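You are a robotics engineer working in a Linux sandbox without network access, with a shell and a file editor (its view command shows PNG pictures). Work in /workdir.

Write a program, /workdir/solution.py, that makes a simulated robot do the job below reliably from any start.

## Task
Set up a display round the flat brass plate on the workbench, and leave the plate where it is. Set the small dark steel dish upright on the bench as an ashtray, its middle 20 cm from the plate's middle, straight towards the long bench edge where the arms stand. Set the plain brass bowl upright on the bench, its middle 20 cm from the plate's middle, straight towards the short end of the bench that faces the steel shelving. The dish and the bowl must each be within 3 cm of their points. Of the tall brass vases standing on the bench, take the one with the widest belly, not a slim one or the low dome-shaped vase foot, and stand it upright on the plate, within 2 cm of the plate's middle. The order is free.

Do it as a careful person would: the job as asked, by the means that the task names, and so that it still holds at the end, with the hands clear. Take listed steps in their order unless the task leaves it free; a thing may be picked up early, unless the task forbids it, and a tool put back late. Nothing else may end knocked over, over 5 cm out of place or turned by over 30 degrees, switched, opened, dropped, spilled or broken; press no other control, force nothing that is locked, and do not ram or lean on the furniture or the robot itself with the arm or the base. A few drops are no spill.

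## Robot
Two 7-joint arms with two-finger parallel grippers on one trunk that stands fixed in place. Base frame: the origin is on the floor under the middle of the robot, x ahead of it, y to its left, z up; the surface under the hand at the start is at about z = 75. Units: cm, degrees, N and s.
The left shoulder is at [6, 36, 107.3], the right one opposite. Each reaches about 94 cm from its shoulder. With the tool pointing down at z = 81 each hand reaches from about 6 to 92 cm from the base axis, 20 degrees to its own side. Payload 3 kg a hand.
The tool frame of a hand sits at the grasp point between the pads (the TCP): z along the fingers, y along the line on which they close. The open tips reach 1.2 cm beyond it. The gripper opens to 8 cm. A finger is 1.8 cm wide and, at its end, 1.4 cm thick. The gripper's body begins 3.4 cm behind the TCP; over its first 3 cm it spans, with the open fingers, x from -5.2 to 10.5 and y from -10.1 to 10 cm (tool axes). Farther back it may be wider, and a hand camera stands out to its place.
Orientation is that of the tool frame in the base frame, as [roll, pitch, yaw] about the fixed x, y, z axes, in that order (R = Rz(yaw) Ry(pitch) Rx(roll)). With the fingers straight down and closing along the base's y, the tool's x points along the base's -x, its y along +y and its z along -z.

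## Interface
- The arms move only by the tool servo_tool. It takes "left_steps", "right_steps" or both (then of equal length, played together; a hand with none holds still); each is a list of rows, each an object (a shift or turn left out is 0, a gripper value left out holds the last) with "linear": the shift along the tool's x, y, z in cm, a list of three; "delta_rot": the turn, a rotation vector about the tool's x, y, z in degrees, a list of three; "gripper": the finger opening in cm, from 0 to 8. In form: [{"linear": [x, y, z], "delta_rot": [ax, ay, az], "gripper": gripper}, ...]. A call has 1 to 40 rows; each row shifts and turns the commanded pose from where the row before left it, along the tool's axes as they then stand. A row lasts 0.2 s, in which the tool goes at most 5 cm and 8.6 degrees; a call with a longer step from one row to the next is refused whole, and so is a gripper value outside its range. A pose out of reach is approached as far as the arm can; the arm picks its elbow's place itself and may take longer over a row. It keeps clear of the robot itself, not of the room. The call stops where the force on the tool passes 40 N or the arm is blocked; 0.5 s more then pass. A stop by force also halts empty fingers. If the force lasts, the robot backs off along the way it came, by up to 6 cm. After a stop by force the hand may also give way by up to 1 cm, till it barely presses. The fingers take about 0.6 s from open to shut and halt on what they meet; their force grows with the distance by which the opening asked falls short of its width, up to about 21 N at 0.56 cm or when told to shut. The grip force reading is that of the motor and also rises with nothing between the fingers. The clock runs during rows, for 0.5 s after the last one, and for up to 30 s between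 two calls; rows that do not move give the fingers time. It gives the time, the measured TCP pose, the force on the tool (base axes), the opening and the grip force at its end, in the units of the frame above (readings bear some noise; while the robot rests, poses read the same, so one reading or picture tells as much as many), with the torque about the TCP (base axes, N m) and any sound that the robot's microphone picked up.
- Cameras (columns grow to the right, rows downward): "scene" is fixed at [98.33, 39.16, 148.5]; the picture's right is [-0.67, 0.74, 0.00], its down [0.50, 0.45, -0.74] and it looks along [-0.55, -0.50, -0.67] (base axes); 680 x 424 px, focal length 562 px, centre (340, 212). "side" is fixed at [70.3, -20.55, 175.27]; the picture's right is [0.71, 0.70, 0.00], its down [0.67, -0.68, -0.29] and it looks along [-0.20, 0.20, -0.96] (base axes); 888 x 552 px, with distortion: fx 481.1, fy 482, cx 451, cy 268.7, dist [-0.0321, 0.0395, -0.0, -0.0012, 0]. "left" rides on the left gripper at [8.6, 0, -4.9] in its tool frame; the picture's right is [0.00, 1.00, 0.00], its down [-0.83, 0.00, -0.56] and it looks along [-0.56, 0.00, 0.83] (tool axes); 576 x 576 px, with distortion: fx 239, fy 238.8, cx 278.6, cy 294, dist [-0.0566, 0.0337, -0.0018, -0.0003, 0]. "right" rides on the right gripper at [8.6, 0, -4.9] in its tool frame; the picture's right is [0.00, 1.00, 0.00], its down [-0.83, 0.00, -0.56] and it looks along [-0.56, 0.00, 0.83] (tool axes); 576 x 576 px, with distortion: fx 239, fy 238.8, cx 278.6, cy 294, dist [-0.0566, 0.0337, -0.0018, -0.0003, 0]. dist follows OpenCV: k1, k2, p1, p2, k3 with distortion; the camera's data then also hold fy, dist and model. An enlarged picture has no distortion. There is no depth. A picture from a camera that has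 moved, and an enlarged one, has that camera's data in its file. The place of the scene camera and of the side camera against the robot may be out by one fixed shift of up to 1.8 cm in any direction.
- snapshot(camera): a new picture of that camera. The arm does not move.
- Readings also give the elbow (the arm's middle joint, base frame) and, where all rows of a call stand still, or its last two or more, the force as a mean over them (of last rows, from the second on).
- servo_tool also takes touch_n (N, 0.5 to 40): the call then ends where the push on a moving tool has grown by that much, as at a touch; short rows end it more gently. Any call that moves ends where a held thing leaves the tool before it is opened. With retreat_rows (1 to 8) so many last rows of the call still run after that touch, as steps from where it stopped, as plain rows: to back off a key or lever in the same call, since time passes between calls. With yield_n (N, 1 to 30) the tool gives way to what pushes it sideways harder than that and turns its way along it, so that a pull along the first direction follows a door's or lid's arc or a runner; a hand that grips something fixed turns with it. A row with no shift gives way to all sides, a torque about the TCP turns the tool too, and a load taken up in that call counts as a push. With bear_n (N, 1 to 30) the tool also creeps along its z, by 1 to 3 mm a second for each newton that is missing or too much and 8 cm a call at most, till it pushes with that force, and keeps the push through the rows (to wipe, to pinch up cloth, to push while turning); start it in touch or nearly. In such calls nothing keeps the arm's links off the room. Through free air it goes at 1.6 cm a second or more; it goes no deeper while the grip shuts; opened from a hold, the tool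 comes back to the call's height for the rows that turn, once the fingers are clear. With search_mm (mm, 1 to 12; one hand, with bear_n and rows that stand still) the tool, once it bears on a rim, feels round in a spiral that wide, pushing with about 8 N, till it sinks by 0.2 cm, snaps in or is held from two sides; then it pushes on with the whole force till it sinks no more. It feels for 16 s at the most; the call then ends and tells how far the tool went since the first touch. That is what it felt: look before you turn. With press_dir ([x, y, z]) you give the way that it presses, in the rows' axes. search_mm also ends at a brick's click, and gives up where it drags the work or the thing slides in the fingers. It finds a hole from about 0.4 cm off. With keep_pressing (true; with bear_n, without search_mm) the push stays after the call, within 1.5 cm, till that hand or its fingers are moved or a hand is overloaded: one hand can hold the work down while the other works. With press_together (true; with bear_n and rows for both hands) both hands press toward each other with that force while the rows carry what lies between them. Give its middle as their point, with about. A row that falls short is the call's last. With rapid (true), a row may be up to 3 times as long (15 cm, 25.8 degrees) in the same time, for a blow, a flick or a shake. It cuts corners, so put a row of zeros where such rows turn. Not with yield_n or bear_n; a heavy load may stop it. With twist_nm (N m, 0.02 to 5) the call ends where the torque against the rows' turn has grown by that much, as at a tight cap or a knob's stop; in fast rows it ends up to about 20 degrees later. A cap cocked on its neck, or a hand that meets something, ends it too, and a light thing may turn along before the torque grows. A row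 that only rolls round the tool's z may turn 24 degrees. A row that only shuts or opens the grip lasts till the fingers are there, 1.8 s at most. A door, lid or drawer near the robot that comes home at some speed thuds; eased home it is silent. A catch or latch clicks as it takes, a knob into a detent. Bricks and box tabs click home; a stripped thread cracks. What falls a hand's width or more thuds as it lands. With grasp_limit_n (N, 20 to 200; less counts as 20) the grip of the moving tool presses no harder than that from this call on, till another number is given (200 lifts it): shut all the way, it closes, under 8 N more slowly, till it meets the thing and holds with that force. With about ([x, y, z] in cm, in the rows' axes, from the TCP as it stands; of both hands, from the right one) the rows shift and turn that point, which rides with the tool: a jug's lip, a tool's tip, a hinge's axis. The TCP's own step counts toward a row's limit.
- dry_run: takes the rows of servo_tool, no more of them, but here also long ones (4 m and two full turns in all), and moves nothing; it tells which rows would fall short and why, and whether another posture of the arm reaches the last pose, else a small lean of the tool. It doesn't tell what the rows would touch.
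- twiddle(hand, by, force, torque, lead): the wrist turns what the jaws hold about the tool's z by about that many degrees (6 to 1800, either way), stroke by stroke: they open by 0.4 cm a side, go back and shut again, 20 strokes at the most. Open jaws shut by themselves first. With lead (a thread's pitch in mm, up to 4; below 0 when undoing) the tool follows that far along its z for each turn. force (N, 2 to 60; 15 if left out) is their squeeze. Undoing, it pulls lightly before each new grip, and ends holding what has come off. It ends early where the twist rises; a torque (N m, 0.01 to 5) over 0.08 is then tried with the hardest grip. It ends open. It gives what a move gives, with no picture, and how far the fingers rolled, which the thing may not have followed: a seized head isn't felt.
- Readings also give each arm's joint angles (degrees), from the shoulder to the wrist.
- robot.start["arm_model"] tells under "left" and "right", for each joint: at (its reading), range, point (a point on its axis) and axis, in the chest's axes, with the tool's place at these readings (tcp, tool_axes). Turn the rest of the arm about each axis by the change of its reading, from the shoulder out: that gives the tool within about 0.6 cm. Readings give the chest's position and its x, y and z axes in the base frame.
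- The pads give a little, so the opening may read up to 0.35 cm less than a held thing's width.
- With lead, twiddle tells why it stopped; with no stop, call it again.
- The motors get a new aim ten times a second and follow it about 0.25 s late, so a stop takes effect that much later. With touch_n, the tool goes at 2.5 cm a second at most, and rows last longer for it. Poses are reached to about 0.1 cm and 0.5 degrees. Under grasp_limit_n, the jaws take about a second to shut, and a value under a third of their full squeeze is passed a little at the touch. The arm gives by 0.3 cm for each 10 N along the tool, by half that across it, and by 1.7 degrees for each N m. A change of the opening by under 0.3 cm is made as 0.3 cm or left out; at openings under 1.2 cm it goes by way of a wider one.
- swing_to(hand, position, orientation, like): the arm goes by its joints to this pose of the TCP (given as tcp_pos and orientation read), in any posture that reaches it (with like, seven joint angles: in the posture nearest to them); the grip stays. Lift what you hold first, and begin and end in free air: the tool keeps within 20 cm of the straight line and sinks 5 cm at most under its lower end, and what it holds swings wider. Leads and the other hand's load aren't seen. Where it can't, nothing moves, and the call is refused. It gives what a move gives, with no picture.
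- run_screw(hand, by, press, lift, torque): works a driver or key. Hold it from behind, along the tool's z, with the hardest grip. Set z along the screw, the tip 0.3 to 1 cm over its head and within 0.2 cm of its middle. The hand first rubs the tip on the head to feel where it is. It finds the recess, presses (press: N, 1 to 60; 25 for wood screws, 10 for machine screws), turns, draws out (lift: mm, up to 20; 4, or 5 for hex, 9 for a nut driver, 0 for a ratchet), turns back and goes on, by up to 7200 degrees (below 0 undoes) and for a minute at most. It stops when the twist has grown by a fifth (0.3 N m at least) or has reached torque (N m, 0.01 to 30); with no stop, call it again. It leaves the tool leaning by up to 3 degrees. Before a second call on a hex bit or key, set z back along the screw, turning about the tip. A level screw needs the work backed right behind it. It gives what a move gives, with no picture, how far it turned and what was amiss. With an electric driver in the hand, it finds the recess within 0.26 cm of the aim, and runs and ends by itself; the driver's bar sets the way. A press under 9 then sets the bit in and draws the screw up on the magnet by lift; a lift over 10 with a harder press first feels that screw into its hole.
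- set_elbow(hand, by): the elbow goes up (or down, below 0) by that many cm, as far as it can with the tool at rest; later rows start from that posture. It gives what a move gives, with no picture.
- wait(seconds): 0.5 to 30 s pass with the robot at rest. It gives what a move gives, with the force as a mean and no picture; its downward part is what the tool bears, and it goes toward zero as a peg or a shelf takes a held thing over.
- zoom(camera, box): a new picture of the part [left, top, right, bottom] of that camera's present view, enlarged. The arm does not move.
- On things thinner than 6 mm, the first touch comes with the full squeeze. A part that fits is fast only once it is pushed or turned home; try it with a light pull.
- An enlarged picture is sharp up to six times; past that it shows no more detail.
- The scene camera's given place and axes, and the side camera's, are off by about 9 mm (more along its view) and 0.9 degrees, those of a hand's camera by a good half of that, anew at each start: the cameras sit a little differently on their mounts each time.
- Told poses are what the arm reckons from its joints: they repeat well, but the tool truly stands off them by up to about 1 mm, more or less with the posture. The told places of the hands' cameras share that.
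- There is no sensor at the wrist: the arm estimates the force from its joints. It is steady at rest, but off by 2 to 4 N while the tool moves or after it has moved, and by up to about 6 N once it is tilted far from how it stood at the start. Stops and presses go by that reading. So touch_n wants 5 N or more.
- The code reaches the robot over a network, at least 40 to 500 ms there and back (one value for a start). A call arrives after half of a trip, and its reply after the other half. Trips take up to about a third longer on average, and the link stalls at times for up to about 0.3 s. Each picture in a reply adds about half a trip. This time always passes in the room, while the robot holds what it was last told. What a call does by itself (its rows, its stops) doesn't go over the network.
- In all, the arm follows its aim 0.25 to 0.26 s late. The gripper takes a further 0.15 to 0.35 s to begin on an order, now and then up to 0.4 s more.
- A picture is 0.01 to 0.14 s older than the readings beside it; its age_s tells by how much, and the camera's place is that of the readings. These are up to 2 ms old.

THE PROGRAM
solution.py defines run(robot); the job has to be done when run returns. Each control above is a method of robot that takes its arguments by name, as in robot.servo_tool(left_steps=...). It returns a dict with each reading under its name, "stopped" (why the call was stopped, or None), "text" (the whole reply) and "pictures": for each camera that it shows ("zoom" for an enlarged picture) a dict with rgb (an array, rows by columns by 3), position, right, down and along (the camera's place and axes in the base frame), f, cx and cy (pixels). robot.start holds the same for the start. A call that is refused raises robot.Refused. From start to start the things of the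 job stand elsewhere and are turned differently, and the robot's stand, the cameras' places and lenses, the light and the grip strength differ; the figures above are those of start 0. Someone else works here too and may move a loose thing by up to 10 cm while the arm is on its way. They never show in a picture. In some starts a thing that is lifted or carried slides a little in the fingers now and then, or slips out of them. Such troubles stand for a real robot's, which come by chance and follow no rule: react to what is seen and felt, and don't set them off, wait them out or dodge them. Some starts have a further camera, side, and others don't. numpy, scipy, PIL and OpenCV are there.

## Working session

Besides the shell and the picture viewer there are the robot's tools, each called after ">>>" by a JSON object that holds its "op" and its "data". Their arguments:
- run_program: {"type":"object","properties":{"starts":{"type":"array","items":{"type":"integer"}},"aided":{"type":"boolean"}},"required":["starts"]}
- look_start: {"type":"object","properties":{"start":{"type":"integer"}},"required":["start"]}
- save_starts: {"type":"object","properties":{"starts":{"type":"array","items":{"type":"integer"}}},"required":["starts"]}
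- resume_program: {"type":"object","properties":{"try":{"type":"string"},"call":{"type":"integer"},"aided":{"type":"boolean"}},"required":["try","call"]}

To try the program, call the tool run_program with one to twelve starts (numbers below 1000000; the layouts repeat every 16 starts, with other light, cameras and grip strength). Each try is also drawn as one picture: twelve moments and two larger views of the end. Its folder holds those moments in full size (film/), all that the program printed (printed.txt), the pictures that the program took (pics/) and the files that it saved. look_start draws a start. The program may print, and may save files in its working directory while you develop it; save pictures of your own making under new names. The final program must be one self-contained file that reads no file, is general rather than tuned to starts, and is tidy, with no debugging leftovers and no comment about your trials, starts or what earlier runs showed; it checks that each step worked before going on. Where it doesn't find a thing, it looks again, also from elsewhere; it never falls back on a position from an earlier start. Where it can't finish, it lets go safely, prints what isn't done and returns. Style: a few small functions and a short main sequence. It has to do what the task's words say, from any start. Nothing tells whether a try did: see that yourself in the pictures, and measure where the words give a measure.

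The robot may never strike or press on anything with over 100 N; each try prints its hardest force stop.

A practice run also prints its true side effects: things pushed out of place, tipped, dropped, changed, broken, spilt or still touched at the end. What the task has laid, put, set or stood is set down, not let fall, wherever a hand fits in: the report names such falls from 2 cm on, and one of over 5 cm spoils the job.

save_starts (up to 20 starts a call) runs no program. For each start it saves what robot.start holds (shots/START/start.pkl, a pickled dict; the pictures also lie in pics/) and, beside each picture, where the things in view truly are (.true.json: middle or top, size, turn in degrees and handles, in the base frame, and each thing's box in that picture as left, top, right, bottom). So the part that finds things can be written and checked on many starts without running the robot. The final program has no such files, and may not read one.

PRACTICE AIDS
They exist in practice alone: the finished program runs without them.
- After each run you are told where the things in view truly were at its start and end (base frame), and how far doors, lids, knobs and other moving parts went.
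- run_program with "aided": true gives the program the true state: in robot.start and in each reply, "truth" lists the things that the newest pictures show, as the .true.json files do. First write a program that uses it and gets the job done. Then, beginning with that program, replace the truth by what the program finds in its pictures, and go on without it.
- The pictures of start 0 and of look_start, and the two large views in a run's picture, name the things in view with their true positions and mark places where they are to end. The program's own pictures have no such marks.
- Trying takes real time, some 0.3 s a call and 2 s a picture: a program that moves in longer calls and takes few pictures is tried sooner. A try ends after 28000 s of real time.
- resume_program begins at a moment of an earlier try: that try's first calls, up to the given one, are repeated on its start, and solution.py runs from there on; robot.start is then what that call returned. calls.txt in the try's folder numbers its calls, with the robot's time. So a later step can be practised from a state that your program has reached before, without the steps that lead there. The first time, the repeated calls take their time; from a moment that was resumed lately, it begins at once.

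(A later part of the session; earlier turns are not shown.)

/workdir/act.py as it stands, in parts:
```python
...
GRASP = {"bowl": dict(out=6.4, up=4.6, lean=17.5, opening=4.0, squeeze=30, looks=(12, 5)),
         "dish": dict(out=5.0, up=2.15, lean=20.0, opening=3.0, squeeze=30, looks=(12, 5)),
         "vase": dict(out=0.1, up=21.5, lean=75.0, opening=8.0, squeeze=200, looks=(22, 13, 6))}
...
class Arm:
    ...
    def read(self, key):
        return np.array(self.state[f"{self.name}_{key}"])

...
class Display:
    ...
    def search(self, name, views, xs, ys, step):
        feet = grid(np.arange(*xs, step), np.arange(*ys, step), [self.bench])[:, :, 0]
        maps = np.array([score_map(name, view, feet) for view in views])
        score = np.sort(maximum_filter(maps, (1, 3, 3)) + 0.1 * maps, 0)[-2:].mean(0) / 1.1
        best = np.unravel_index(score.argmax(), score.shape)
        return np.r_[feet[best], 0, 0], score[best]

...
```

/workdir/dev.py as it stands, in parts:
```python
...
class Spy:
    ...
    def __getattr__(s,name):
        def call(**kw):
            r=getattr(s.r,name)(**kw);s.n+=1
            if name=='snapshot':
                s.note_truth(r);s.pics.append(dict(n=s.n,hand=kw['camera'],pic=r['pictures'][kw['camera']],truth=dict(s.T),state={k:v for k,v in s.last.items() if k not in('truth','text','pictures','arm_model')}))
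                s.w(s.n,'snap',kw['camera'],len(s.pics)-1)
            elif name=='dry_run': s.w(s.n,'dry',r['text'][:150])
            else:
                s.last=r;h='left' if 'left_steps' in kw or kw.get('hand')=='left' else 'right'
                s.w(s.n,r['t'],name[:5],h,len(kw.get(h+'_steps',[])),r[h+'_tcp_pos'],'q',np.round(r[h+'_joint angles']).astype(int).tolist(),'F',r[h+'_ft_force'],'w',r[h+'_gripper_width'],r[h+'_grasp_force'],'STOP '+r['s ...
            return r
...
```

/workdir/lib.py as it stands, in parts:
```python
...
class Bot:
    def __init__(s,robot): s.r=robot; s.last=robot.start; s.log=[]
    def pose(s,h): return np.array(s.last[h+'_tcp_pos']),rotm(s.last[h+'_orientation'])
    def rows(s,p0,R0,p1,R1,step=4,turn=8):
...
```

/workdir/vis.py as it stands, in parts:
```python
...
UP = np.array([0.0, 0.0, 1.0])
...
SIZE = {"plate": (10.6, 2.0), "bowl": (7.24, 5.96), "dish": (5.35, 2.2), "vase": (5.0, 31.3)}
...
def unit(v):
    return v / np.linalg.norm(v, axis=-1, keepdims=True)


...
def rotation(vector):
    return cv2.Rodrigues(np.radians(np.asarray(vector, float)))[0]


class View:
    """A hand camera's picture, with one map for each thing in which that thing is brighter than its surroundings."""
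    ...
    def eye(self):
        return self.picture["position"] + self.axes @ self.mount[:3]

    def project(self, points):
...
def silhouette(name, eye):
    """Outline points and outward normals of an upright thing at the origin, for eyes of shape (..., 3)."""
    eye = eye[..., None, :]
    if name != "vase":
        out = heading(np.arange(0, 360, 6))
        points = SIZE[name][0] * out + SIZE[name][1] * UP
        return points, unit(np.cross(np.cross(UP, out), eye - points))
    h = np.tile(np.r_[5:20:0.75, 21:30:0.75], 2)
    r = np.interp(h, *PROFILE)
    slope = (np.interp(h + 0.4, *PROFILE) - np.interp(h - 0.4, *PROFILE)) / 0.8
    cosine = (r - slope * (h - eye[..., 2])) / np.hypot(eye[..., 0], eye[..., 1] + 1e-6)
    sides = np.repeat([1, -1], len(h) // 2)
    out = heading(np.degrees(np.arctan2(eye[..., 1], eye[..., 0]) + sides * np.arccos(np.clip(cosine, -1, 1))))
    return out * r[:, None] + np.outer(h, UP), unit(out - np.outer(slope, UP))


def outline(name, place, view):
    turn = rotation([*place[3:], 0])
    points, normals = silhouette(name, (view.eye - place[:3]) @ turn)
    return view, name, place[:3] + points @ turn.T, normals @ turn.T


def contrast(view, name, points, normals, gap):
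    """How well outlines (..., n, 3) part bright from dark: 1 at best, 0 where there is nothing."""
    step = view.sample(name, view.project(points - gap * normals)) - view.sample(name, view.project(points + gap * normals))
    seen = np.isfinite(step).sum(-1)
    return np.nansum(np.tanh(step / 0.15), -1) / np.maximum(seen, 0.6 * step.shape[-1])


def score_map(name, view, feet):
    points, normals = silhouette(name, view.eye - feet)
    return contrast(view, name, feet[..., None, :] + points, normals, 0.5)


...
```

>>> {"op": "run_program", "data": {"starts": [12,13,14], "aided": true}}

```text
start 12: the program ran to its end; ended at 84 s after 68 calls; force stops 0; side effects: none; picture: runs/008_start12/film.png
truly, at the start (base frame, cm): dark steel dish middle [37.7, -19.7, 76.1], turned -175.0 degrees; workbench left end top [52.0, 3.0, 75.0], turned -90.0 degrees; plain brass bowl middle [52.0, -19.0, 78.0], turned -90.0 degrees; wide brass vase middle [80.2, -14.6, 90.6], turned -96.0 degrees; plain brass plate middle [62.1, 12.6, 76.0], turned -90.0 degrees; red-banded punch middle [46.1, -32.7, 81.9], turned 45.0 degrees; blue-banded punch middle [46.5, -37.1, 81.9], turned 88.0 degrees; green-banded punch middle [46.5, -41.3, 81.9], turned 143.0 degrees; wooden punch block middle [46.5, -39.0, 77.7], turned -90.0 degrees; wooden-handled scriber middle [54.6, -41.8, 75.6], turned -87.0 degrees
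truly, at the end (base frame, cm): dark steel dish middle [37.7, -19.7, 76.1], turned -175.0 degrees; workbench left end top [52.0, 3.0, 75.0], turned -90.0 degrees; plain brass bowl middle [52.0, -19.0, 78.0], turned -90.0 degrees; wide brass vase middle [64.2, 10.8, 91.0], turned -86.0 degrees; plain brass plate middle [62.1, 12.6, 76.0], turned -90.0 degrees; red-banded punch middle [46.1, -32.7, 81.9], turned 45.0 degrees; blue-banded punch middle [46.5, -37.1, 81.9], turned 88.0 degrees

start 13: the program ran to its end; ended at 70 s after 64 calls; force stops 0; side effects: none; picture: runs/008_start13/film.png
truly, at the start (base frame, cm): dark steel dish middle [40.1, 0.4, 76.1], turned -112.0 degrees; workbench left end top [52.0, -2.0, 75.0], turned -90.0 degrees; plain brass bowl middle [52.0, -24.0, 78.0], turned -90.0 degrees; wide brass vase middle [67.0, -16.0, 90.6], turned -120.0 degrees; plain brass plate middle [63.6, 5.3, 76.0], turned -90.0 degrees; red-banded punch middle [46.1, -37.7, 81.9], turned 45.0 degrees; blue-banded punch middle [46.5, -42.1, 81.9], turned 88.0 degrees; green-banded punch middle [46.5, -46.3, 81.9], turned 143.0 degrees
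truly, at the end (base frame, cm): dark steel dish middle [40.1, 0.4, 76.1], turned -112.0 degrees; workbench left end top [52.0, -2.0, 75.0], turned -90.0 degrees; plain brass bowl middle [52.0, -24.0, 78.0], turned -90.0 degrees; wide brass vase middle [63.6, 5.2, 91.0], turned -120.0 degrees; plain brass plate middle [63.6, 5.3, 76.0], turned -90.0 degrees; red-banded punch middle [46.1, -37.7, 81.9], turned 45.0 degrees; blue-banded punch middle [46.5, -42.1, 81.9], turned 88.0 degrees; green-banded punch middle [46.5, -46.3, 81.9], turned 143.0 degrees; wooden-handled scriber middle [54.6, -46.8, 75.6], turned -87.0 degrees; wooden punch block middle [46.5, -44.0, 77.7], turned -90.0 degrees

start 14: the program ran to its end; ended at 85 s after 68 calls; force stops 0; side effects: none; picture: runs/008_start14/film.png
truly, at the start (base frame, cm): dark steel dish middle [38.1, -5.8, 76.1], turned -172.0 degrees; workbench left end top [52.0, -7.0, 75.0], turned -90.0 degrees; plain brass bowl middle [52.0, -29.0, 78.0], turned -90.0 degrees; wide brass vase middle [78.7, -29.5, 90.6], turned -146.0 degrees; plain brass plate middle [65.6, -10.0, 76.0], turned -90.0 degrees; red-banded punch middle [46.1, -42.7, 81.9], turned 45.0 degrees; blue-banded punch middle [46.5, -47.1, 81.9], turned 88.0 degrees; green-banded punch middle [46.5, -51.3, 81.9], turned 143.0 degrees; wooden punch block middle [46.5, -49.0, 77.7], turned -90.0 degrees; wooden-handled scriber middle [54.6, -51.8, 75.6], turned -87.0 degrees
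truly, at the end (base frame, cm): dark steel dish middle [38.1, -5.8, 76.1], turned -172.0 degrees; workbench left end top [52.0, -7.0, 75.0], turned -90.0 degrees; plain brass bowl middle [52.0, -29.0, 78.0], turned -90.0 degrees; wide brass vase middle [66.0, -9.7, 91.0], turned -140.0 degrees; plain brass plate middle [65.6, -10.0, 76.0], turned -90.0 degrees; red-banded punch middle [46.1, -42.7, 81.9], turned 45.0 degrees; blue-banded punch middle [46.5, -47.1, 81.9], turned 88.0 degrees; wooden-handled scriber middle [54.6, -51.8, 75.6], turned -87.0 degrees; wooden punch block middle [46.5, -49.0, 77.7], turned -90.0 degrees
```

```bash
cd /workdir && for s in 12 13 14; do echo == $s; grep " R \|PRINT" runs/008_start$s/log.txt | cut -c1-170; done
```

```text
== 12
    R grip t 48.6 w 3.33 F [-3.8  0.3 -1. ] M [ 0.05 -0.17  0.02] rel [ 0.04  0.13 -4.77] tilt 0 z 0.05
    R lift1 t 49.9 w 3.33 F [-1.6  0.2 -9.1] M [-0.04  0.04  0.  ] rel [ 0.11  0.17 -4.8 ] tilt 0 z 0.85
    R lift2 t 51.0 w 3.81 F [-1.6 -2.5 -6.2] M [ 0.08 -0.1   0.03] rel [ 0.11  0.16 -6.83] tilt 0 z 0.05
    R lift3 t 52.9 w 3.8 F [-1.5 -0.5 -8.3] M [-0.21  0.2  -0.16] rel [ 0.36 -0.04 -7.45] tilt 3 z 0.45
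    R lift4 t 54.0 w 3.8 F [-1.4 -0.8 -9.7] M [-0.09  0.12 -0.11] rel [ 0.35 -0.11 -7.39] tilt 3 z 1.45
    R lift5 t 56.0 w 3.8 F [-1.4  0.5 -8.5] M [ 0.04  0.18 -0.18] rel [ 0.26 -0.17 -7.39] tilt 3 z 2.35
    R lift6 t 57.3 w 3.8 F [-1.9 -0.9 -7.9] M [-0.18  0.22 -0.07] rel [ 0.25 -0.09 -7.45] tilt 2 z 3.35
    R lift7 t 58.4 w 3.8 F [-2.  -0.3 -9.4] M [ 0.02  0.01 -0.01] rel [ 0.24 -0.19 -7.48] tilt 3 z 4.35
    R carry1 t 60.2 w 3.8 F [-0.8 -0.2 -9.2] M [0.1  0.02 0.17] rel [ 0.31 -0.14 -7.47] tilt 3 z 4.45
    R carry2 t 61.9 w 3.8 F [-0.3 -1.1 -8.8] M [ 0.02 -0.02  0.08] rel [ 0.24 -0.21 -7.42] tilt 3 z 4.35
    R carry3 t 63.6 w 3.8 F [-1.6 -0.1 -8.3] M [-0.02  0.08  0.07] rel [ 0.21 -0.22 -7.44] tilt 3 z 4.35
    R carry4 t 65.3 w 3.8 F [-0.6 -1.8 -9.4] M [-0.01  0.09  0.14] rel [ 0.34 -0.21 -7.47] tilt 3 z 4.45
    R carry5 t 67.0 w 3.8 F [-0.8 -0.6 -8.2] M [-0.07  0.21  0.15] rel [ 0.24 -0.17 -7.41] tilt 3 z 4.35
    R carry6 t 68.8 w 3.8 F [-1.1 -0.8 -9.3] M [0.   0.06 0.03] rel [ 0.27 -0.23 -7.4 ] tilt 3 z 4.45
    R carry7 t 70.5 w 3.8 F [-0.4 -1.9 -7.6] M [-0.13  0.11  0.23] rel [ 0.22 -0.22 -7.47] tilt 3 z 4.35
    R carry8 t 72.2 w 3.8 F [-1.1 -1.7 -8.8] M [-0.01  0.08 -0.01] rel [ 0.27 -0.19 -7.51] tilt 3 z 4.35
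    R rest t 73.9 w 3.8 F [-0.9 -1.3 -8.1] M [-0.07  0.14  0.07] rel [ 0.31 -0.15 -7.47] tilt 3 z 4.35
    R rest t 75.6 w 3.8 F [-0.7 -1.3 -8. ] M [-0.08  0.2   0.1 ] rel [ 0.31 -0.15 -7.47] tilt 3 z 4.35
    R rest t 77.3 w 3.8 F [-0.9 -1.4 -8. ] M [-0.1   0.17  0.09] rel [ 0.31 -0.15 -7.47] tilt 3 z 4.35
    R down t 80.3 w 3.74 F [-2.  -0.5 -3.8] M [-0.11  0.23  0.16] rel [ 0.94 -0.62 -7.63] tilt 9 z 0.85
    R end t 84.3 w 7.96 F [-1.1  1.1 -0.8] M [0.07 0.01 0.02] rel [  8.96  10.04 -11.76] tilt 0 z 0.35
== 13
    R grip t 36.0 w 3.18 F [ 1.  -2.4  1. ] M [-0.08  0.15  0.05] rel [ 0.23  0.26 -4.75] tilt 0 z 0.05
    R lift1 t 37.2 w 3.18 F [-0.6 -1.3 -8.9] M [-0.07  0.01 -0.01] rel [ 0.22  0.18 -4.79] tilt 0 z 0.95
    R lift2 t 38.4 w 3.18 F [-0.9 -1.6 -9. ] M [ 0.    0.06 -0.17] rel [ 0.16  0.27 -4.81] tilt 0 z 2.05
    R lift3 t 39.6 w 3.18 F [-0.9 -1.6 -8.8] M [-0.04 -0.08 -0.18] rel [ 0.22  0.26 -4.82] tilt 0 z 2.95
    R lift4 t 40.8 w 3.18 F [-0.6 -0.4 -8.4] M [-0.09  0.06 -0.1 ] rel [ 0.21  0.31 -4.74] tilt 0 z 4.05
    R lift5 t 42.1 w 3.18 F [-0.3 -0.5 -8.2] M [-0.08  0.09 -0.07] rel [ 0.17  0.31 -4.77] tilt 0 z 5.05
    R lift6 t 43.4 w 3.18 F [-1.2 -0.6 -8.6] M [-0.13  0.02 -0.17] rel [ 0.19  0.23 -4.78] tilt 0 z 6.05
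    R lift7 t 44.6 w 3.18 F [-1.5 -1.3 -9.2] M [-0.12  0.02 -0.1 ] rel [ 0.14  0.21 -4.83] tilt 0 z 6.95
    R carry1 t 46.0 w 3.18 F [-0.7 -1.2 -8.7] M [-0.03  0.03  0.09] rel [ 0.11  0.27 -4.82] tilt 0 z 6.95
    R carry2 t 47.4 w 3.18 F [-0.8 -1.5 -8.3] M [-0.09  0.02 -0.02] rel [ 0.16  0.23 -4.78] tilt 0 z 7.05
    R carry3 t 48.8 w 3.18 F [-0.6 -1.3 -9.4] M [ 0.02  0.1  -0.09] rel [ 0.13  0.23 -4.81] tilt 0 z 6.95
    R carry4 t 50.2 w 3.18 F [-1.4 -2.6 -8.6] M [-0.02  0.07  0.04] rel [ 0.13  0.21 -4.81] tilt 1 z 6.95
    R carry5 t 51.6 w 3.18 F [-0.4 -3.  -8.2] M [0.   0.05 0.17] rel [ 0.14  0.22 -4.79] tilt 0 z 7.05
    R carry6 t 53.1 w 3.18 F [-0.4 -2.7 -8.5] M [-0.09  0.14  0.09] rel [ 0.14  0.2  -4.8 ] tilt 1 z 6.95
    R carry7 t 54.5 w 3.18 F [-0.1 -2.5 -9.5] M [ 0.02  0.09 -0.01] rel [ 0.17  0.21 -4.88] tilt 0 z 6.95
    R carry8 t 55.9 w 3.18 F [-0.8 -2.8 -8.9] M [-0.04  0.04 -0.01] rel [ 0.16  0.18 -4.83] tilt 1 z 6.95
    R rest t 57.7 w 3.18 F [-0.3 -3.1 -8.6] M [-0.05  0.07  0.04] rel [ 0.15  0.21 -4.84] tilt 1 z 6.95
    R rest t 59.5 w 3.18 F [-0.6 -2.7 -8.9] M [-0.04  0.04  0.01] rel [ 0.15  0.21 -4.84] tilt 1 z 6.95
    R rest t 61.3 w 3.18 F [-0.7 -2.7 -9. ] M [-0.04  0.02 -0.01] rel [ 0.15  0.21 -4.84] tilt 1 z 6.95
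    R down t 65.9 w 3.18 F [-0.9 -0.1 -5.9] M [ 0.16 -0.04 -0.18] rel [ 0.07  0.25 -4.82] tilt 1 z 0.45
    R end t 69.8 w 7.99 F [0.4 0.2 0.2] M [-0.06  0.05 -0.02] rel [ 6.83 11.69 -8.61] tilt 0 z 0.35
== 14
    R grip t 52.8 w 3.32 F [-9.1 -0.8 -0.4] M [ 0.11 -0.38 -0.52] rel [ 0.04  0.21 -4.77] tilt 0 z 0.05
    R lift1 t 54.1 w 3.84 F [-6.5 -0.5 -4. ] M [ 0.32 -0.45 -0.53] rel [ 0.15  0.31 -6.09] tilt 0 z -0.05
    R lift2 t 55.3 w 3.81 F [ -5.9  -0.3 -10.3] M [ 0.2  -0.24 -0.58] rel [ 0.09  0.29 -6.16] tilt 0 z 0.35
    R lift3 t 56.4 w 3.81 F [ -6.9  -0.4 -10.3] M [ 0.2  -0.2  -0.47] rel [ 0.12  0.27 -6.1 ] tilt 0 z 1.75
    R lift4 t 57.5 w 3.81 F [ -6.9   0.4 -10.3] M [ 0.09 -0.38 -0.6 ] rel [ 0.13  0.27 -6.07] tilt 0 z 2.75
    R lift5 t 58.6 w 3.81 F [ -6.6  -0.1 -10.7] M [ 0.16 -0.35 -0.53] rel [ 0.18  0.26 -6.16] tilt 0 z 3.65
    R lift6 t 59.7 w 3.81 F [ -6.5  -0.4 -10.4] M [ 0.21 -0.19 -0.52] rel [ 0.17  0.3  -6.07] tilt 0 z 4.75
    R lift7 t 60.8 w 3.81 F [ -7.   -0.6 -10.8] M [ 0.13 -0.26 -0.54] rel [ 0.19  0.31 -6.16] tilt 0 z 5.65
    R carry1 t 62.2 w 3.81 F [-6.2 -0.4 -9.4] M [ 0.15 -0.21 -0.46] rel [ 0.16  0.26 -6.16] tilt 0 z 5.65
    R carry2 t 63.5 w 3.72 F [-6.  -2.  -9.5] M [ 0.24 -0.14 -0.34] rel [ 0.22  0.37 -6.  ] tilt 0 z 5.85
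    R carry3 t 65.0 w 3.72 F [ -5.9  -1.1 -10.7] M [ 0.23 -0.21 -0.34] rel [ 0.28  0.42 -6.07] tilt 0 z 5.75
    R carry4 t 66.3 w 3.72 F [-5.5  0.  -9.4] M [ 0.2  -0.13 -0.43] rel [ 0.29  0.38 -6.03] tilt 1 z 5.75
    R carry5 t 67.6 w 3.72 F [-6.  -1.7 -9.8] M [ 0.19 -0.14 -0.39] rel [ 0.21  0.47 -6.06] tilt 0 z 5.75
    R carry6 t 68.9 w 3.72 F [-5.1 -1.1 -9.1] M [ 0.2  -0.08 -0.21] rel [ 0.27  0.45 -6.02] tilt 0 z 5.85
    R carry7 t 70.2 w 3.72 F [-5.7 -2.1 -9.7] M [ 0.16 -0.22 -0.34] rel [ 0.28  0.35 -5.98] tilt 0 z 5.75
    R carry8 t 71.5 w 3.72 F [-5.5 -2.4 -9.2] M [ 0.19 -0.14 -0.27] rel [ 0.25  0.39 -6.01] tilt 0 z 5.75
    R rest t 73.2 w 3.72 F [-5.3 -2.3 -9.5] M [ 0.2  -0.16 -0.28] rel [ 0.2   0.38 -5.96] tilt 0 z 5.85
    R rest t 74.9 w 3.72 F [-5.4 -2.3 -9.5] M [ 0.22 -0.16 -0.29] rel [ 0.2   0.38 -5.96] tilt 0 z 5.85
    R rest t 76.6 w 3.72 F [-5.5 -2.5 -9.4] M [ 0.2  -0.16 -0.28] rel [ 0.2   0.38 -5.96] tilt 0 z 5.85
    R down t 80.6 w 3.63 F [ -6.3  -1.5 -10.4] M [ 0.31 -0.3  -0.48] rel [ 0.27  0.51 -5.79] tilt 0 z 0.55
    R end t 84.6 w 7.97 F [-6.3 -0.1 -1.3] M [ 0.27 -0.24 -0.49] rel [ 9.   10.75 -9.67] tilt 0 z 0.35
```

```bash
cd /workdir && cat > t2.py <<'EOF'
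import pickle,numpy as np,cv2
sel=[('007_start12',6),('007_start12',7),('007_start12',8),('007_start9',13),('007_start9',14),('007_start14',23),('007_start14',24),('007_start9',22),('008_start12',25)]
ims=[]
for r,i in sel:
    L=pickle.load(open(f'runs/{r}/log.pkl','rb'))
    im=L[i]['pic']['rgb'][...,::-1].copy()
    cv2.putText(im,f'{r} {i}',(10,30),0,0.9,(0,255,0),2)
    ims.append(cv2.resize(im,(420,420)))
cv2.imwrite('v/held.png',np.vstack([np.hstack(ims[i:i+3]) for i in (0,3,6)]))
EOF
python3 t2.py
```

```text
(no output)
```

View /workdir/v/held.png

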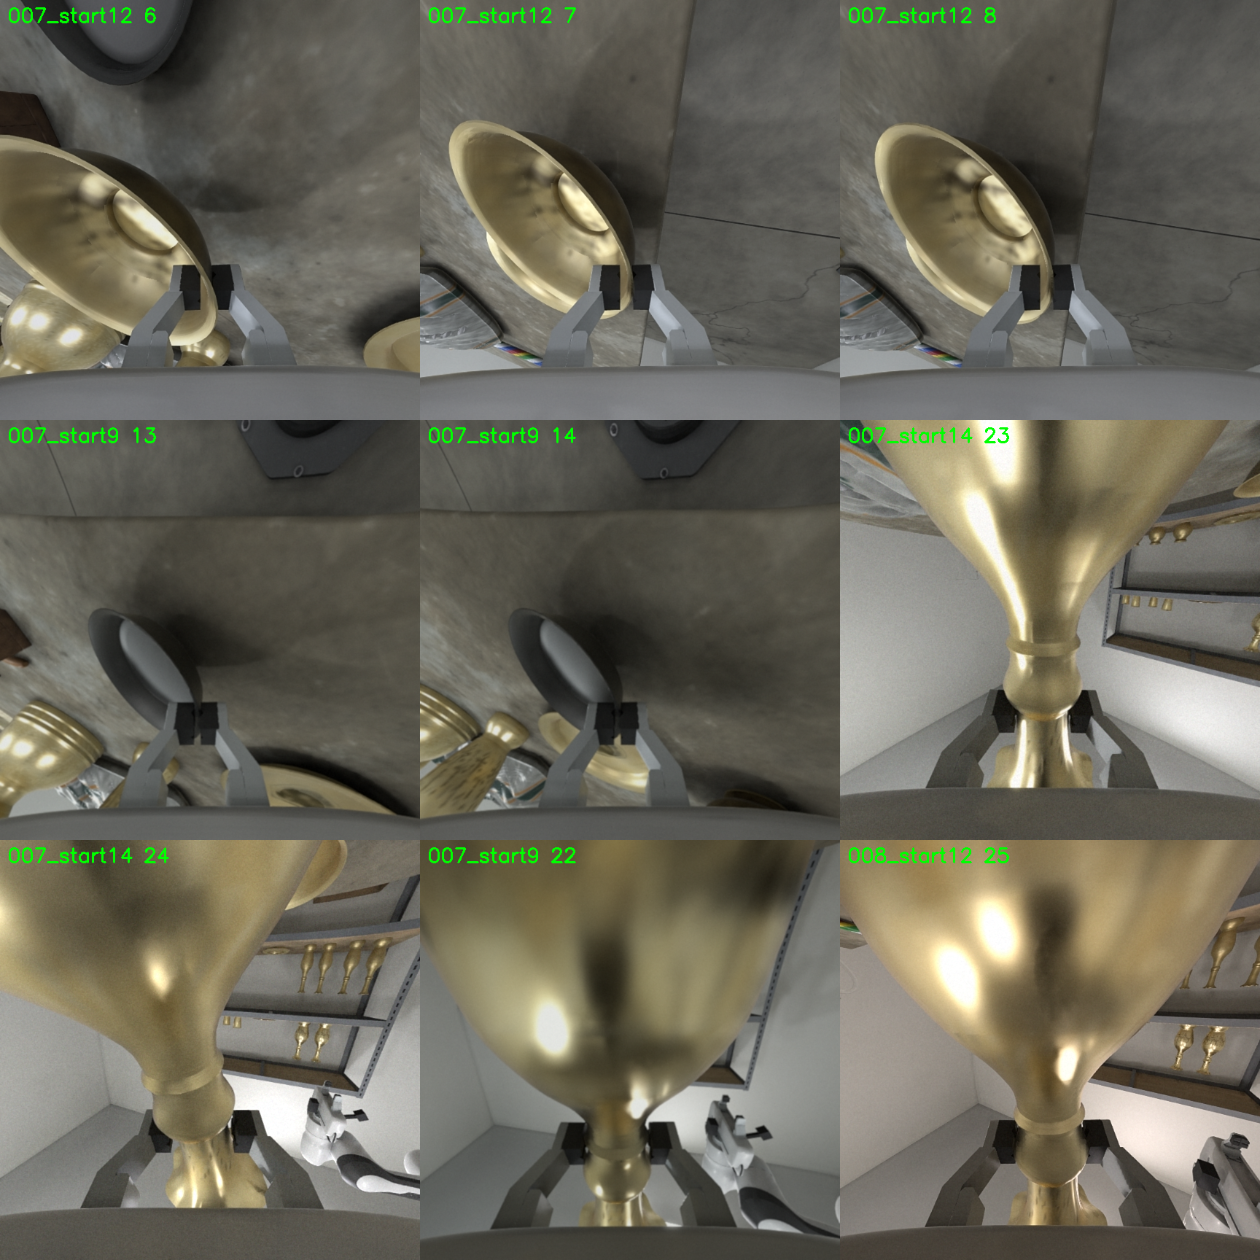

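```bash
cd /workdir && python3 - <<'EOF'
import re
s=open('vis.py').read()
s=s.replace('''def outline(name, place, view):
    turn = rotation([*place[3:], 0])
    points, normals = silhouette(name, (view.eye - place[:3]) @ turn)
    return view, name, place[:3] + points @ turn.T, normals @ turn.T
''','''def lean(places):
    """The rotation matrices of places (..., 5): a foot's position and its tilt about x and y."""
    tilts = np.reshape(places[..., 3:], (-1, 2)) @ np.eye(2, 3)
    return Rotation.from_rotvec(tilts, degrees=True).as_matrix().reshape(*places.shape[:-1], 3, 3)


def outline(name, places, view):
    feet, turn = places[..., None, :3], lean(places)
    points, normals = silhouette(name, (view.eye - feet) @ turn)
    back = np.swapaxes(turn, -1, -2)
    return view, name, feet + points @ back, normals @ back
''')
s=s.replace('''    eye = eye[..., None, :]
''','').replace('for eyes of shape (..., 3)','for eyes of shape (..., 1, 3)')
s=s.replace('''def score_map(name, view, feet):
    points, normals = silhouette(name, view.eye - feet)
    return contrast(view, name, feet[..., None, :] + points, normals, 0.5)
''','''def score(name, places, view, gap=0.5):
    return contrast(*outline(name, places, view), gap)


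def hunt(name, views, guess, pivot, spread):
    """The best-fitting place among ever closer samples round the guess; tilts turn about the pivot."""
    random = np.random.default_rng(0)
    for scale, gap in ((1, 0.6), (0.6, 0.5), (0.35, 0.35), (0.2, 0.25), (0.1, 0.2)):
        steps = random.normal(size=(1200, 5)) * spread * scale * random.uniform(size=(1200, 1))
        places = guess + steps
        places[:, :3] = pivot + steps[:, :3] + lean(steps) @ (guess[:3] - pivot)
        scores = np.mean([score(name, places, view, gap) for view in views], 0)
        guess = places[scores.argmax()]
    return guess, scores.max()
''')
open('vis.py','w').write(s)
EOF
cat > t3.py <<'EOF'
import pickle,numpy as np,cv2,sys,glob,re,time
from act import *
np.set_printoptions(precision=2,suppress=True,linewidth=200)
def pose(st,h): return np.array(st[h+'_tcp_pos']),Rotation.from_euler('xyz',st[h+'_orientation'],degrees=True).as_matrix()
def carried(place,a,b):
    T=b[1]@a[1].T; axis=T@lean(place)@UP
    c=np.cross(UP,axis); ang=np.degrees(np.arcsin(np.linalg.norm(c)))
    return np.r_[b[0]+T@(place[:3]-a[0]),(unit(c+1e-12)*ang)[:2]]
SP={'vase':np.array([.3,.3,2,5,5]),'bowl':np.array([.8,.8,1,10,10]),'dish':np.array([.6,.6,.6,12,12])}
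ims=[]
for r in sys.argv[1:]:
    L=pickle.load(open(f'runs/{r}/log.pkl','rb'))
    txt=open(f'runs/{r}/log.txt').read()
    m=np.array(re.search(r'calib \[([^\]]*)\]',txt).group(1).split(),float)
    mounts={'left':m[:6],'right':m[6:12]}
    prev=None;cur=None
    for i,e in enumerate(L):
        h=e['hand'];st=e['state'];w=st[h+'_gripper_width']
        if st[h+'_grasp_force']<10: cur=None;prev=e;continue
        p=pose(st,h)
        if cur is None:
            name=min(('bowl','dish','vase'),key=lambda n:np.linalg.norm(np.subtract(prev['truth'][n]['centre'],p[0])))
            c=prev['truth'][name]['centre'];cur=np.r_[c[0],c[1],75.1,0,0]
            pp=(np.r_[p[0][:2],75.1+GRASP[name]['up']] ,p[1])
            if r.startswith('008'): pp=p
        g=carried(cur,pp,p);v=View(e['pic'],mounts[h]);t=time.time()
        s0=score(name,g,v,.25)
        cur,s=hunt(name,[v],g,p[0],SP[name]);pp=p
        cen=cur[:3]+lean(cur)@UP*SIZE[name][1]/2;T=e['truth'][name]
        print(r,i,name,'s0 %.2f s %.2f'%(s0,s),'err',cen-T['centre'],'tilt %.1f'%np.hypot(*cur[3:]),T['tilt'],'jump',cur[:3]-g[:3],'%.1fs'%(time.time()-t))
        im=e['pic']['rgb'][...,::-1].copy()
        for q in v.project(outline(name,cur,v)[2]): cv2.circle(im,tuple(np.round(q).astype(int).tolist()),2,(0,0,255),-1)
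        cv2.putText(im,f'{r[-7:]} {i}',(10,30),0,1,(0,255,0),2);ims.append(cv2.resize(im,(288,288)))
ims=ims[:20];ims+=[ims[0]*0]*(-len(ims)%5)
cv2.imwrite('v/held.png',np.vstack([np.hstack(ims[i:i+5]) for i in range(0,len(ims),5)]))
EOF
python3 t3.py 007_start12 007_start14 007_start9 007_start13 007_start10
```

```text
007_start12 6 bowl s0 0.53 s 0.49 err [ 0.4  -0.46  1.93] tilt 16.1 0 jump [ 0.85 -0.96  1.82] 0.1s
007_start12 7 bowl s0 0.20 s 0.71 err [ 0.39 -0.12  0.31] tilt 9.9 11 jump [-0.63  1.61 -4.05] 0.1s
007_start12 8 bowl s0 0.70 s 0.82 err [0.38 0.02 0.28] tilt 10.8 10 jump [0.39 0.12 0.  ] 0.1s
007_start14 8 bowl s0 0.57 s 0.56 err [-1.66  0.28  0.9 ] tilt 5.4 1 jump [-1.84  0.57  0.73] 0.1s
007_start14 9 bowl s0 0.52 s 0.78 err [-0.11 -1.26  0.6 ] tilt 2.5 1 jump [ 1.1   0.29 -0.35] 0.1s
007_start14 10 bowl s0 0.78 s 0.79 err [-0.2  -1.14  0.54] tilt 2.5 1 jump [-0.03  0.04  0.05] 0.1s
007_start14 15 dish s0 -0.04 s 0.60 err [-0.05  0.78  0.01] tilt 7.8 14 jump [-0.11  1.22 -1.31] 0.1s
007_start14 16 dish s0 0.67 s 0.70 err [-0.47  1.03  0.45] tilt 8.9 14 jump [-0.38  0.29  0.39] 0.1s
007_start14 17 dish s0 0.60 s 0.72 err [-0.52  0.91  0.11] tilt 4.1 1 jump [-0.17 -0.58  0.63] 0.1s
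007_start14 23 vase s0 0.24 s 0.60 err [0.56 0.21 0.57] tilt 5.1 1 jump [ 1.92  0.51 -3.  ] 0.1s
007_start14 24 vase s0 0.13 s 0.47 err [0.71 0.88 0.68] tilt 15.9 19 jump [ 3.27 -5.11  0.72] 0.1s
007_start14 25 vase s0 0.45 s 0.63 err [0.42 0.73 0.5 ] tilt 16.2 18 jump [-1.87 -1.28 -0.36] 0.1s
007_start14 30 bowl s0 0.48 s 0.84 err [0.06 0.12 0.04] tilt 1.9 2 jump [-0.54  0.33 -0.07] 0.1s
007_start14 31 bowl s0 0.88 s 0.89 err [0.19 0.09 0.04] tilt 2.3 2 jump [ 0.13 -0.04 -0.  ] 0.1s
007_start14 32 bowl s0 0.89 s 0.89 err [0.12 0.05 0.09] tilt 2.3 1 jump [-0.15 -0.04  0.07] 0.1s
007_start14 43 dish s0 0.04 s 0.75 err [-0.8   0.61  0.43] tilt 11.3 13 jump [-1.    1.1  -0.77] 0.1s
007_start14 44 dish s0 0.68 s 0.72 err [-0.47  1.02  0.48] tilt 10.6 14 jump [ 0.04  0.15 -0.03] 0.1s
007_start14 45 dish s0 0.35 s 0.58 err [-0.01  0.91  0.07] tilt 12.0 6 jump [ 0.68 -0.32  0.17] 0.1s
007_start14 51 vase s0 0.17 s 0.67 err [0.35 0.05 0.38] tilt 0.9 0 jump [ 0.   -0.25 -1.84] 0.1s
007_start14 52 vase s0 0.24 s 0.59 err [0.82 1.95 1.26] tilt 6.7 15 jump [-1.44 -1.87 -0.01] 0.1s
007_start14 53 vase s0 0.61 s 0.62 err [0.76 1.65 0.98] tilt 6.8 15 jump [ 0.22 -0.45 -0.27] 0.1s
007_start14 58 bowl s0 0.77 s 0.82 err [-0.13  0.12  0.13] tilt 0.9 1 jump [ 0.14  0.46 -0.06] 0.1s
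007_start14 59 bowl s0 0.78 s 0.83 err [-1.59  0.21  0.61] tilt 3.3 1 jump [-1.58  0.17  0.46] 0.1s
007_start14 60 bowl s0 0.75 s 0.78 err [-1.17  0.27  0.54] tilt 3.0 0 jump [ 0.46 -0.02 -0.03] 0.1s
007_start9 6 bowl s0 0.08 s 0.62 err [ 0.22  0.04 -0.02] tilt 0.9 2 jump [-0.26  0.4  -0.25] 0.1s
007_start9 7 bowl s0 0.84 s 0.84 err [ 0.71  0.1  -0.17] tilt 3.6 1 jump [ 0.6   0.16 -0.19] 0.1s
007_start9 8 bowl s0 0.81 s 0.85 err [ 0.46  0.12 -0.05] tilt 1.4 0 jump [-0.32 -0.09  0.18] 0.1s
007_start9 13 dish s0 -0.07 s 0.61 err [ 0.43 -0.4   0.41] tilt 19.4 14 jump [ 0.15  0.26 -0.91] 0.1s
007_start9 14 dish s0 0.63 s 0.65 err [0.39 0.03 0.46] tilt 18.7 14 jump [-0.03  0.29  0.08] 0.1s
007_start9 15 dish s0 0.06 s 0.69 err [-0.11  1.07  1.09] tilt 10.1 1 jump [-0.44  0.7   1.67] 0.1s
007_start9 21 vase s0 0.42 s 0.61 err [ 0.02 -0.3   0.07] tilt 1.7 0 jump [-0.05  0.14 -0.09] 0.1s
007_start9 22 vase s0 0.66 s 0.62 err [ 0.14 -0.74 -0.48] tilt 4.3 0 jump [ 0.72 -1.88 -0.44] 0.1s
007_start9 23 vase s0 0.65 s 0.67 err [ 0.2  -0.46 -0.12] tilt 3.0 0 jump [-0.05  0.64  0.35] 0.1s
007_start13 6 bowl s0 0.08 s 0.54 err [ 0.3  -0.24  1.2 ] tilt 12.9 1 jump [-0.2  -0.57  1.29] 0.1s
007_start13 11 bowl s0 0.14 s 0.56 err [ 0.72 -0.22  1.31] tilt 15.8 1 jump [ 1.24 -0.21  1.35] 0.1s
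007_start13 12 bowl s0 0.45 s 0.80 err [ 0.29 -0.04 -0.1 ] tilt 3.4 2 jump [-1.17  0.42 -1.62] 0.1s
007_start13 13 bowl s0 0.82 s 0.79 err [ 0.26 -0.09 -0.2 ] tilt 3.2 1 jump [-0.06 -0.   -0.02] 0.1s
007_start13 18 dish s0 0.06 s 0.67 err [-0.12  1.15  0.22] tilt 10.0 13 jump [ 0.05  1.73 -1.16] 0.1s
007_start13 19 dish s0 0.72 s 0.70 err [0.13 1.12 0.13] tilt 10.7 13 jump [ 0.24 -0.06 -0.13] 0.1s
007_start13 20 dish s0 0.32 s 0.64 err [-0.4   0.73 -0.4 ] tilt 10.1 0 jump [-0.65 -0.96  0.5 ] 0.1s
007_start13 26 vase s0 0.36 s 0.61 err [-0.1  -0.04  0.67] tilt 2.7 0 jump [-0.83  0.24  0.44] 0.1s
007_start13 27 vase s0 0.50 s 0.60 err [-0.17 -0.48 -0.26] tilt 3.1 3 jump [-0.07 -1.02 -0.55] 0.1s
007_start13 28 vase s0 0.53 s 0.50 err [-0.14 -0.38 -0.09] tilt 3.1 3 jump [0.18 0.03 0.61] 0.1s
007_start10 6 bowl s0 0.14 s 0.65 err [ 0.4  -0.24  0.02] tilt 4.6 0 jump [-0.36 -0.38 -0.1 ] 0.1s
007_start10 7 bowl s0 0.50 s 0.83 err [ 0.54 -0.03 -0.08] tilt 3.1 1 jump [ 0.17  0.42 -0.17] 0.1s
007_start10 8 bowl s0 0.82 s 0.82 err [ 0.73 -0.09 -0.21] tilt 2.7 1 jump [ 0.2   0.02 -0.08] 0.1s
007_start10 13 dish s0 0.10 s 0.54 err [-0.12  0.68  0.17] tilt 9.9 14 jump [-0.2   1.17 -1.09] 0.1s
007_start10 14 dish s0 0.70 s 0.73 err [-0.11  1.04  0.29] tilt 10.0 14 jump [0.04 0.35 0.14] 0.1s
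007_start10 15 dish s0 0.38 s 0.60 err [-0.71  1.04  0.36] tilt 6.1 3 jump [-0.49 -0.39  0.94] 0.1s
007_start10 21 vase s0 0.37 s 0.55 err [ 0.02 -0.22 -0.34] tilt 2.1 0 jump [-0.51 -0.04 -0.49] 0.1s
007_start10 22 vase s0 0.55 s 0.53 err [-0.07 -0.23 -0.34] tilt 1.7 0 jump [-0.05  0.09  0.06] 0.1s
007_start10 23 vase s0 0.51 s 0.54 err [-0.01 -0.25 -0.38] tilt 3.1 0 jump [ 1.36 -0.19 -0.03] 0.1s
```

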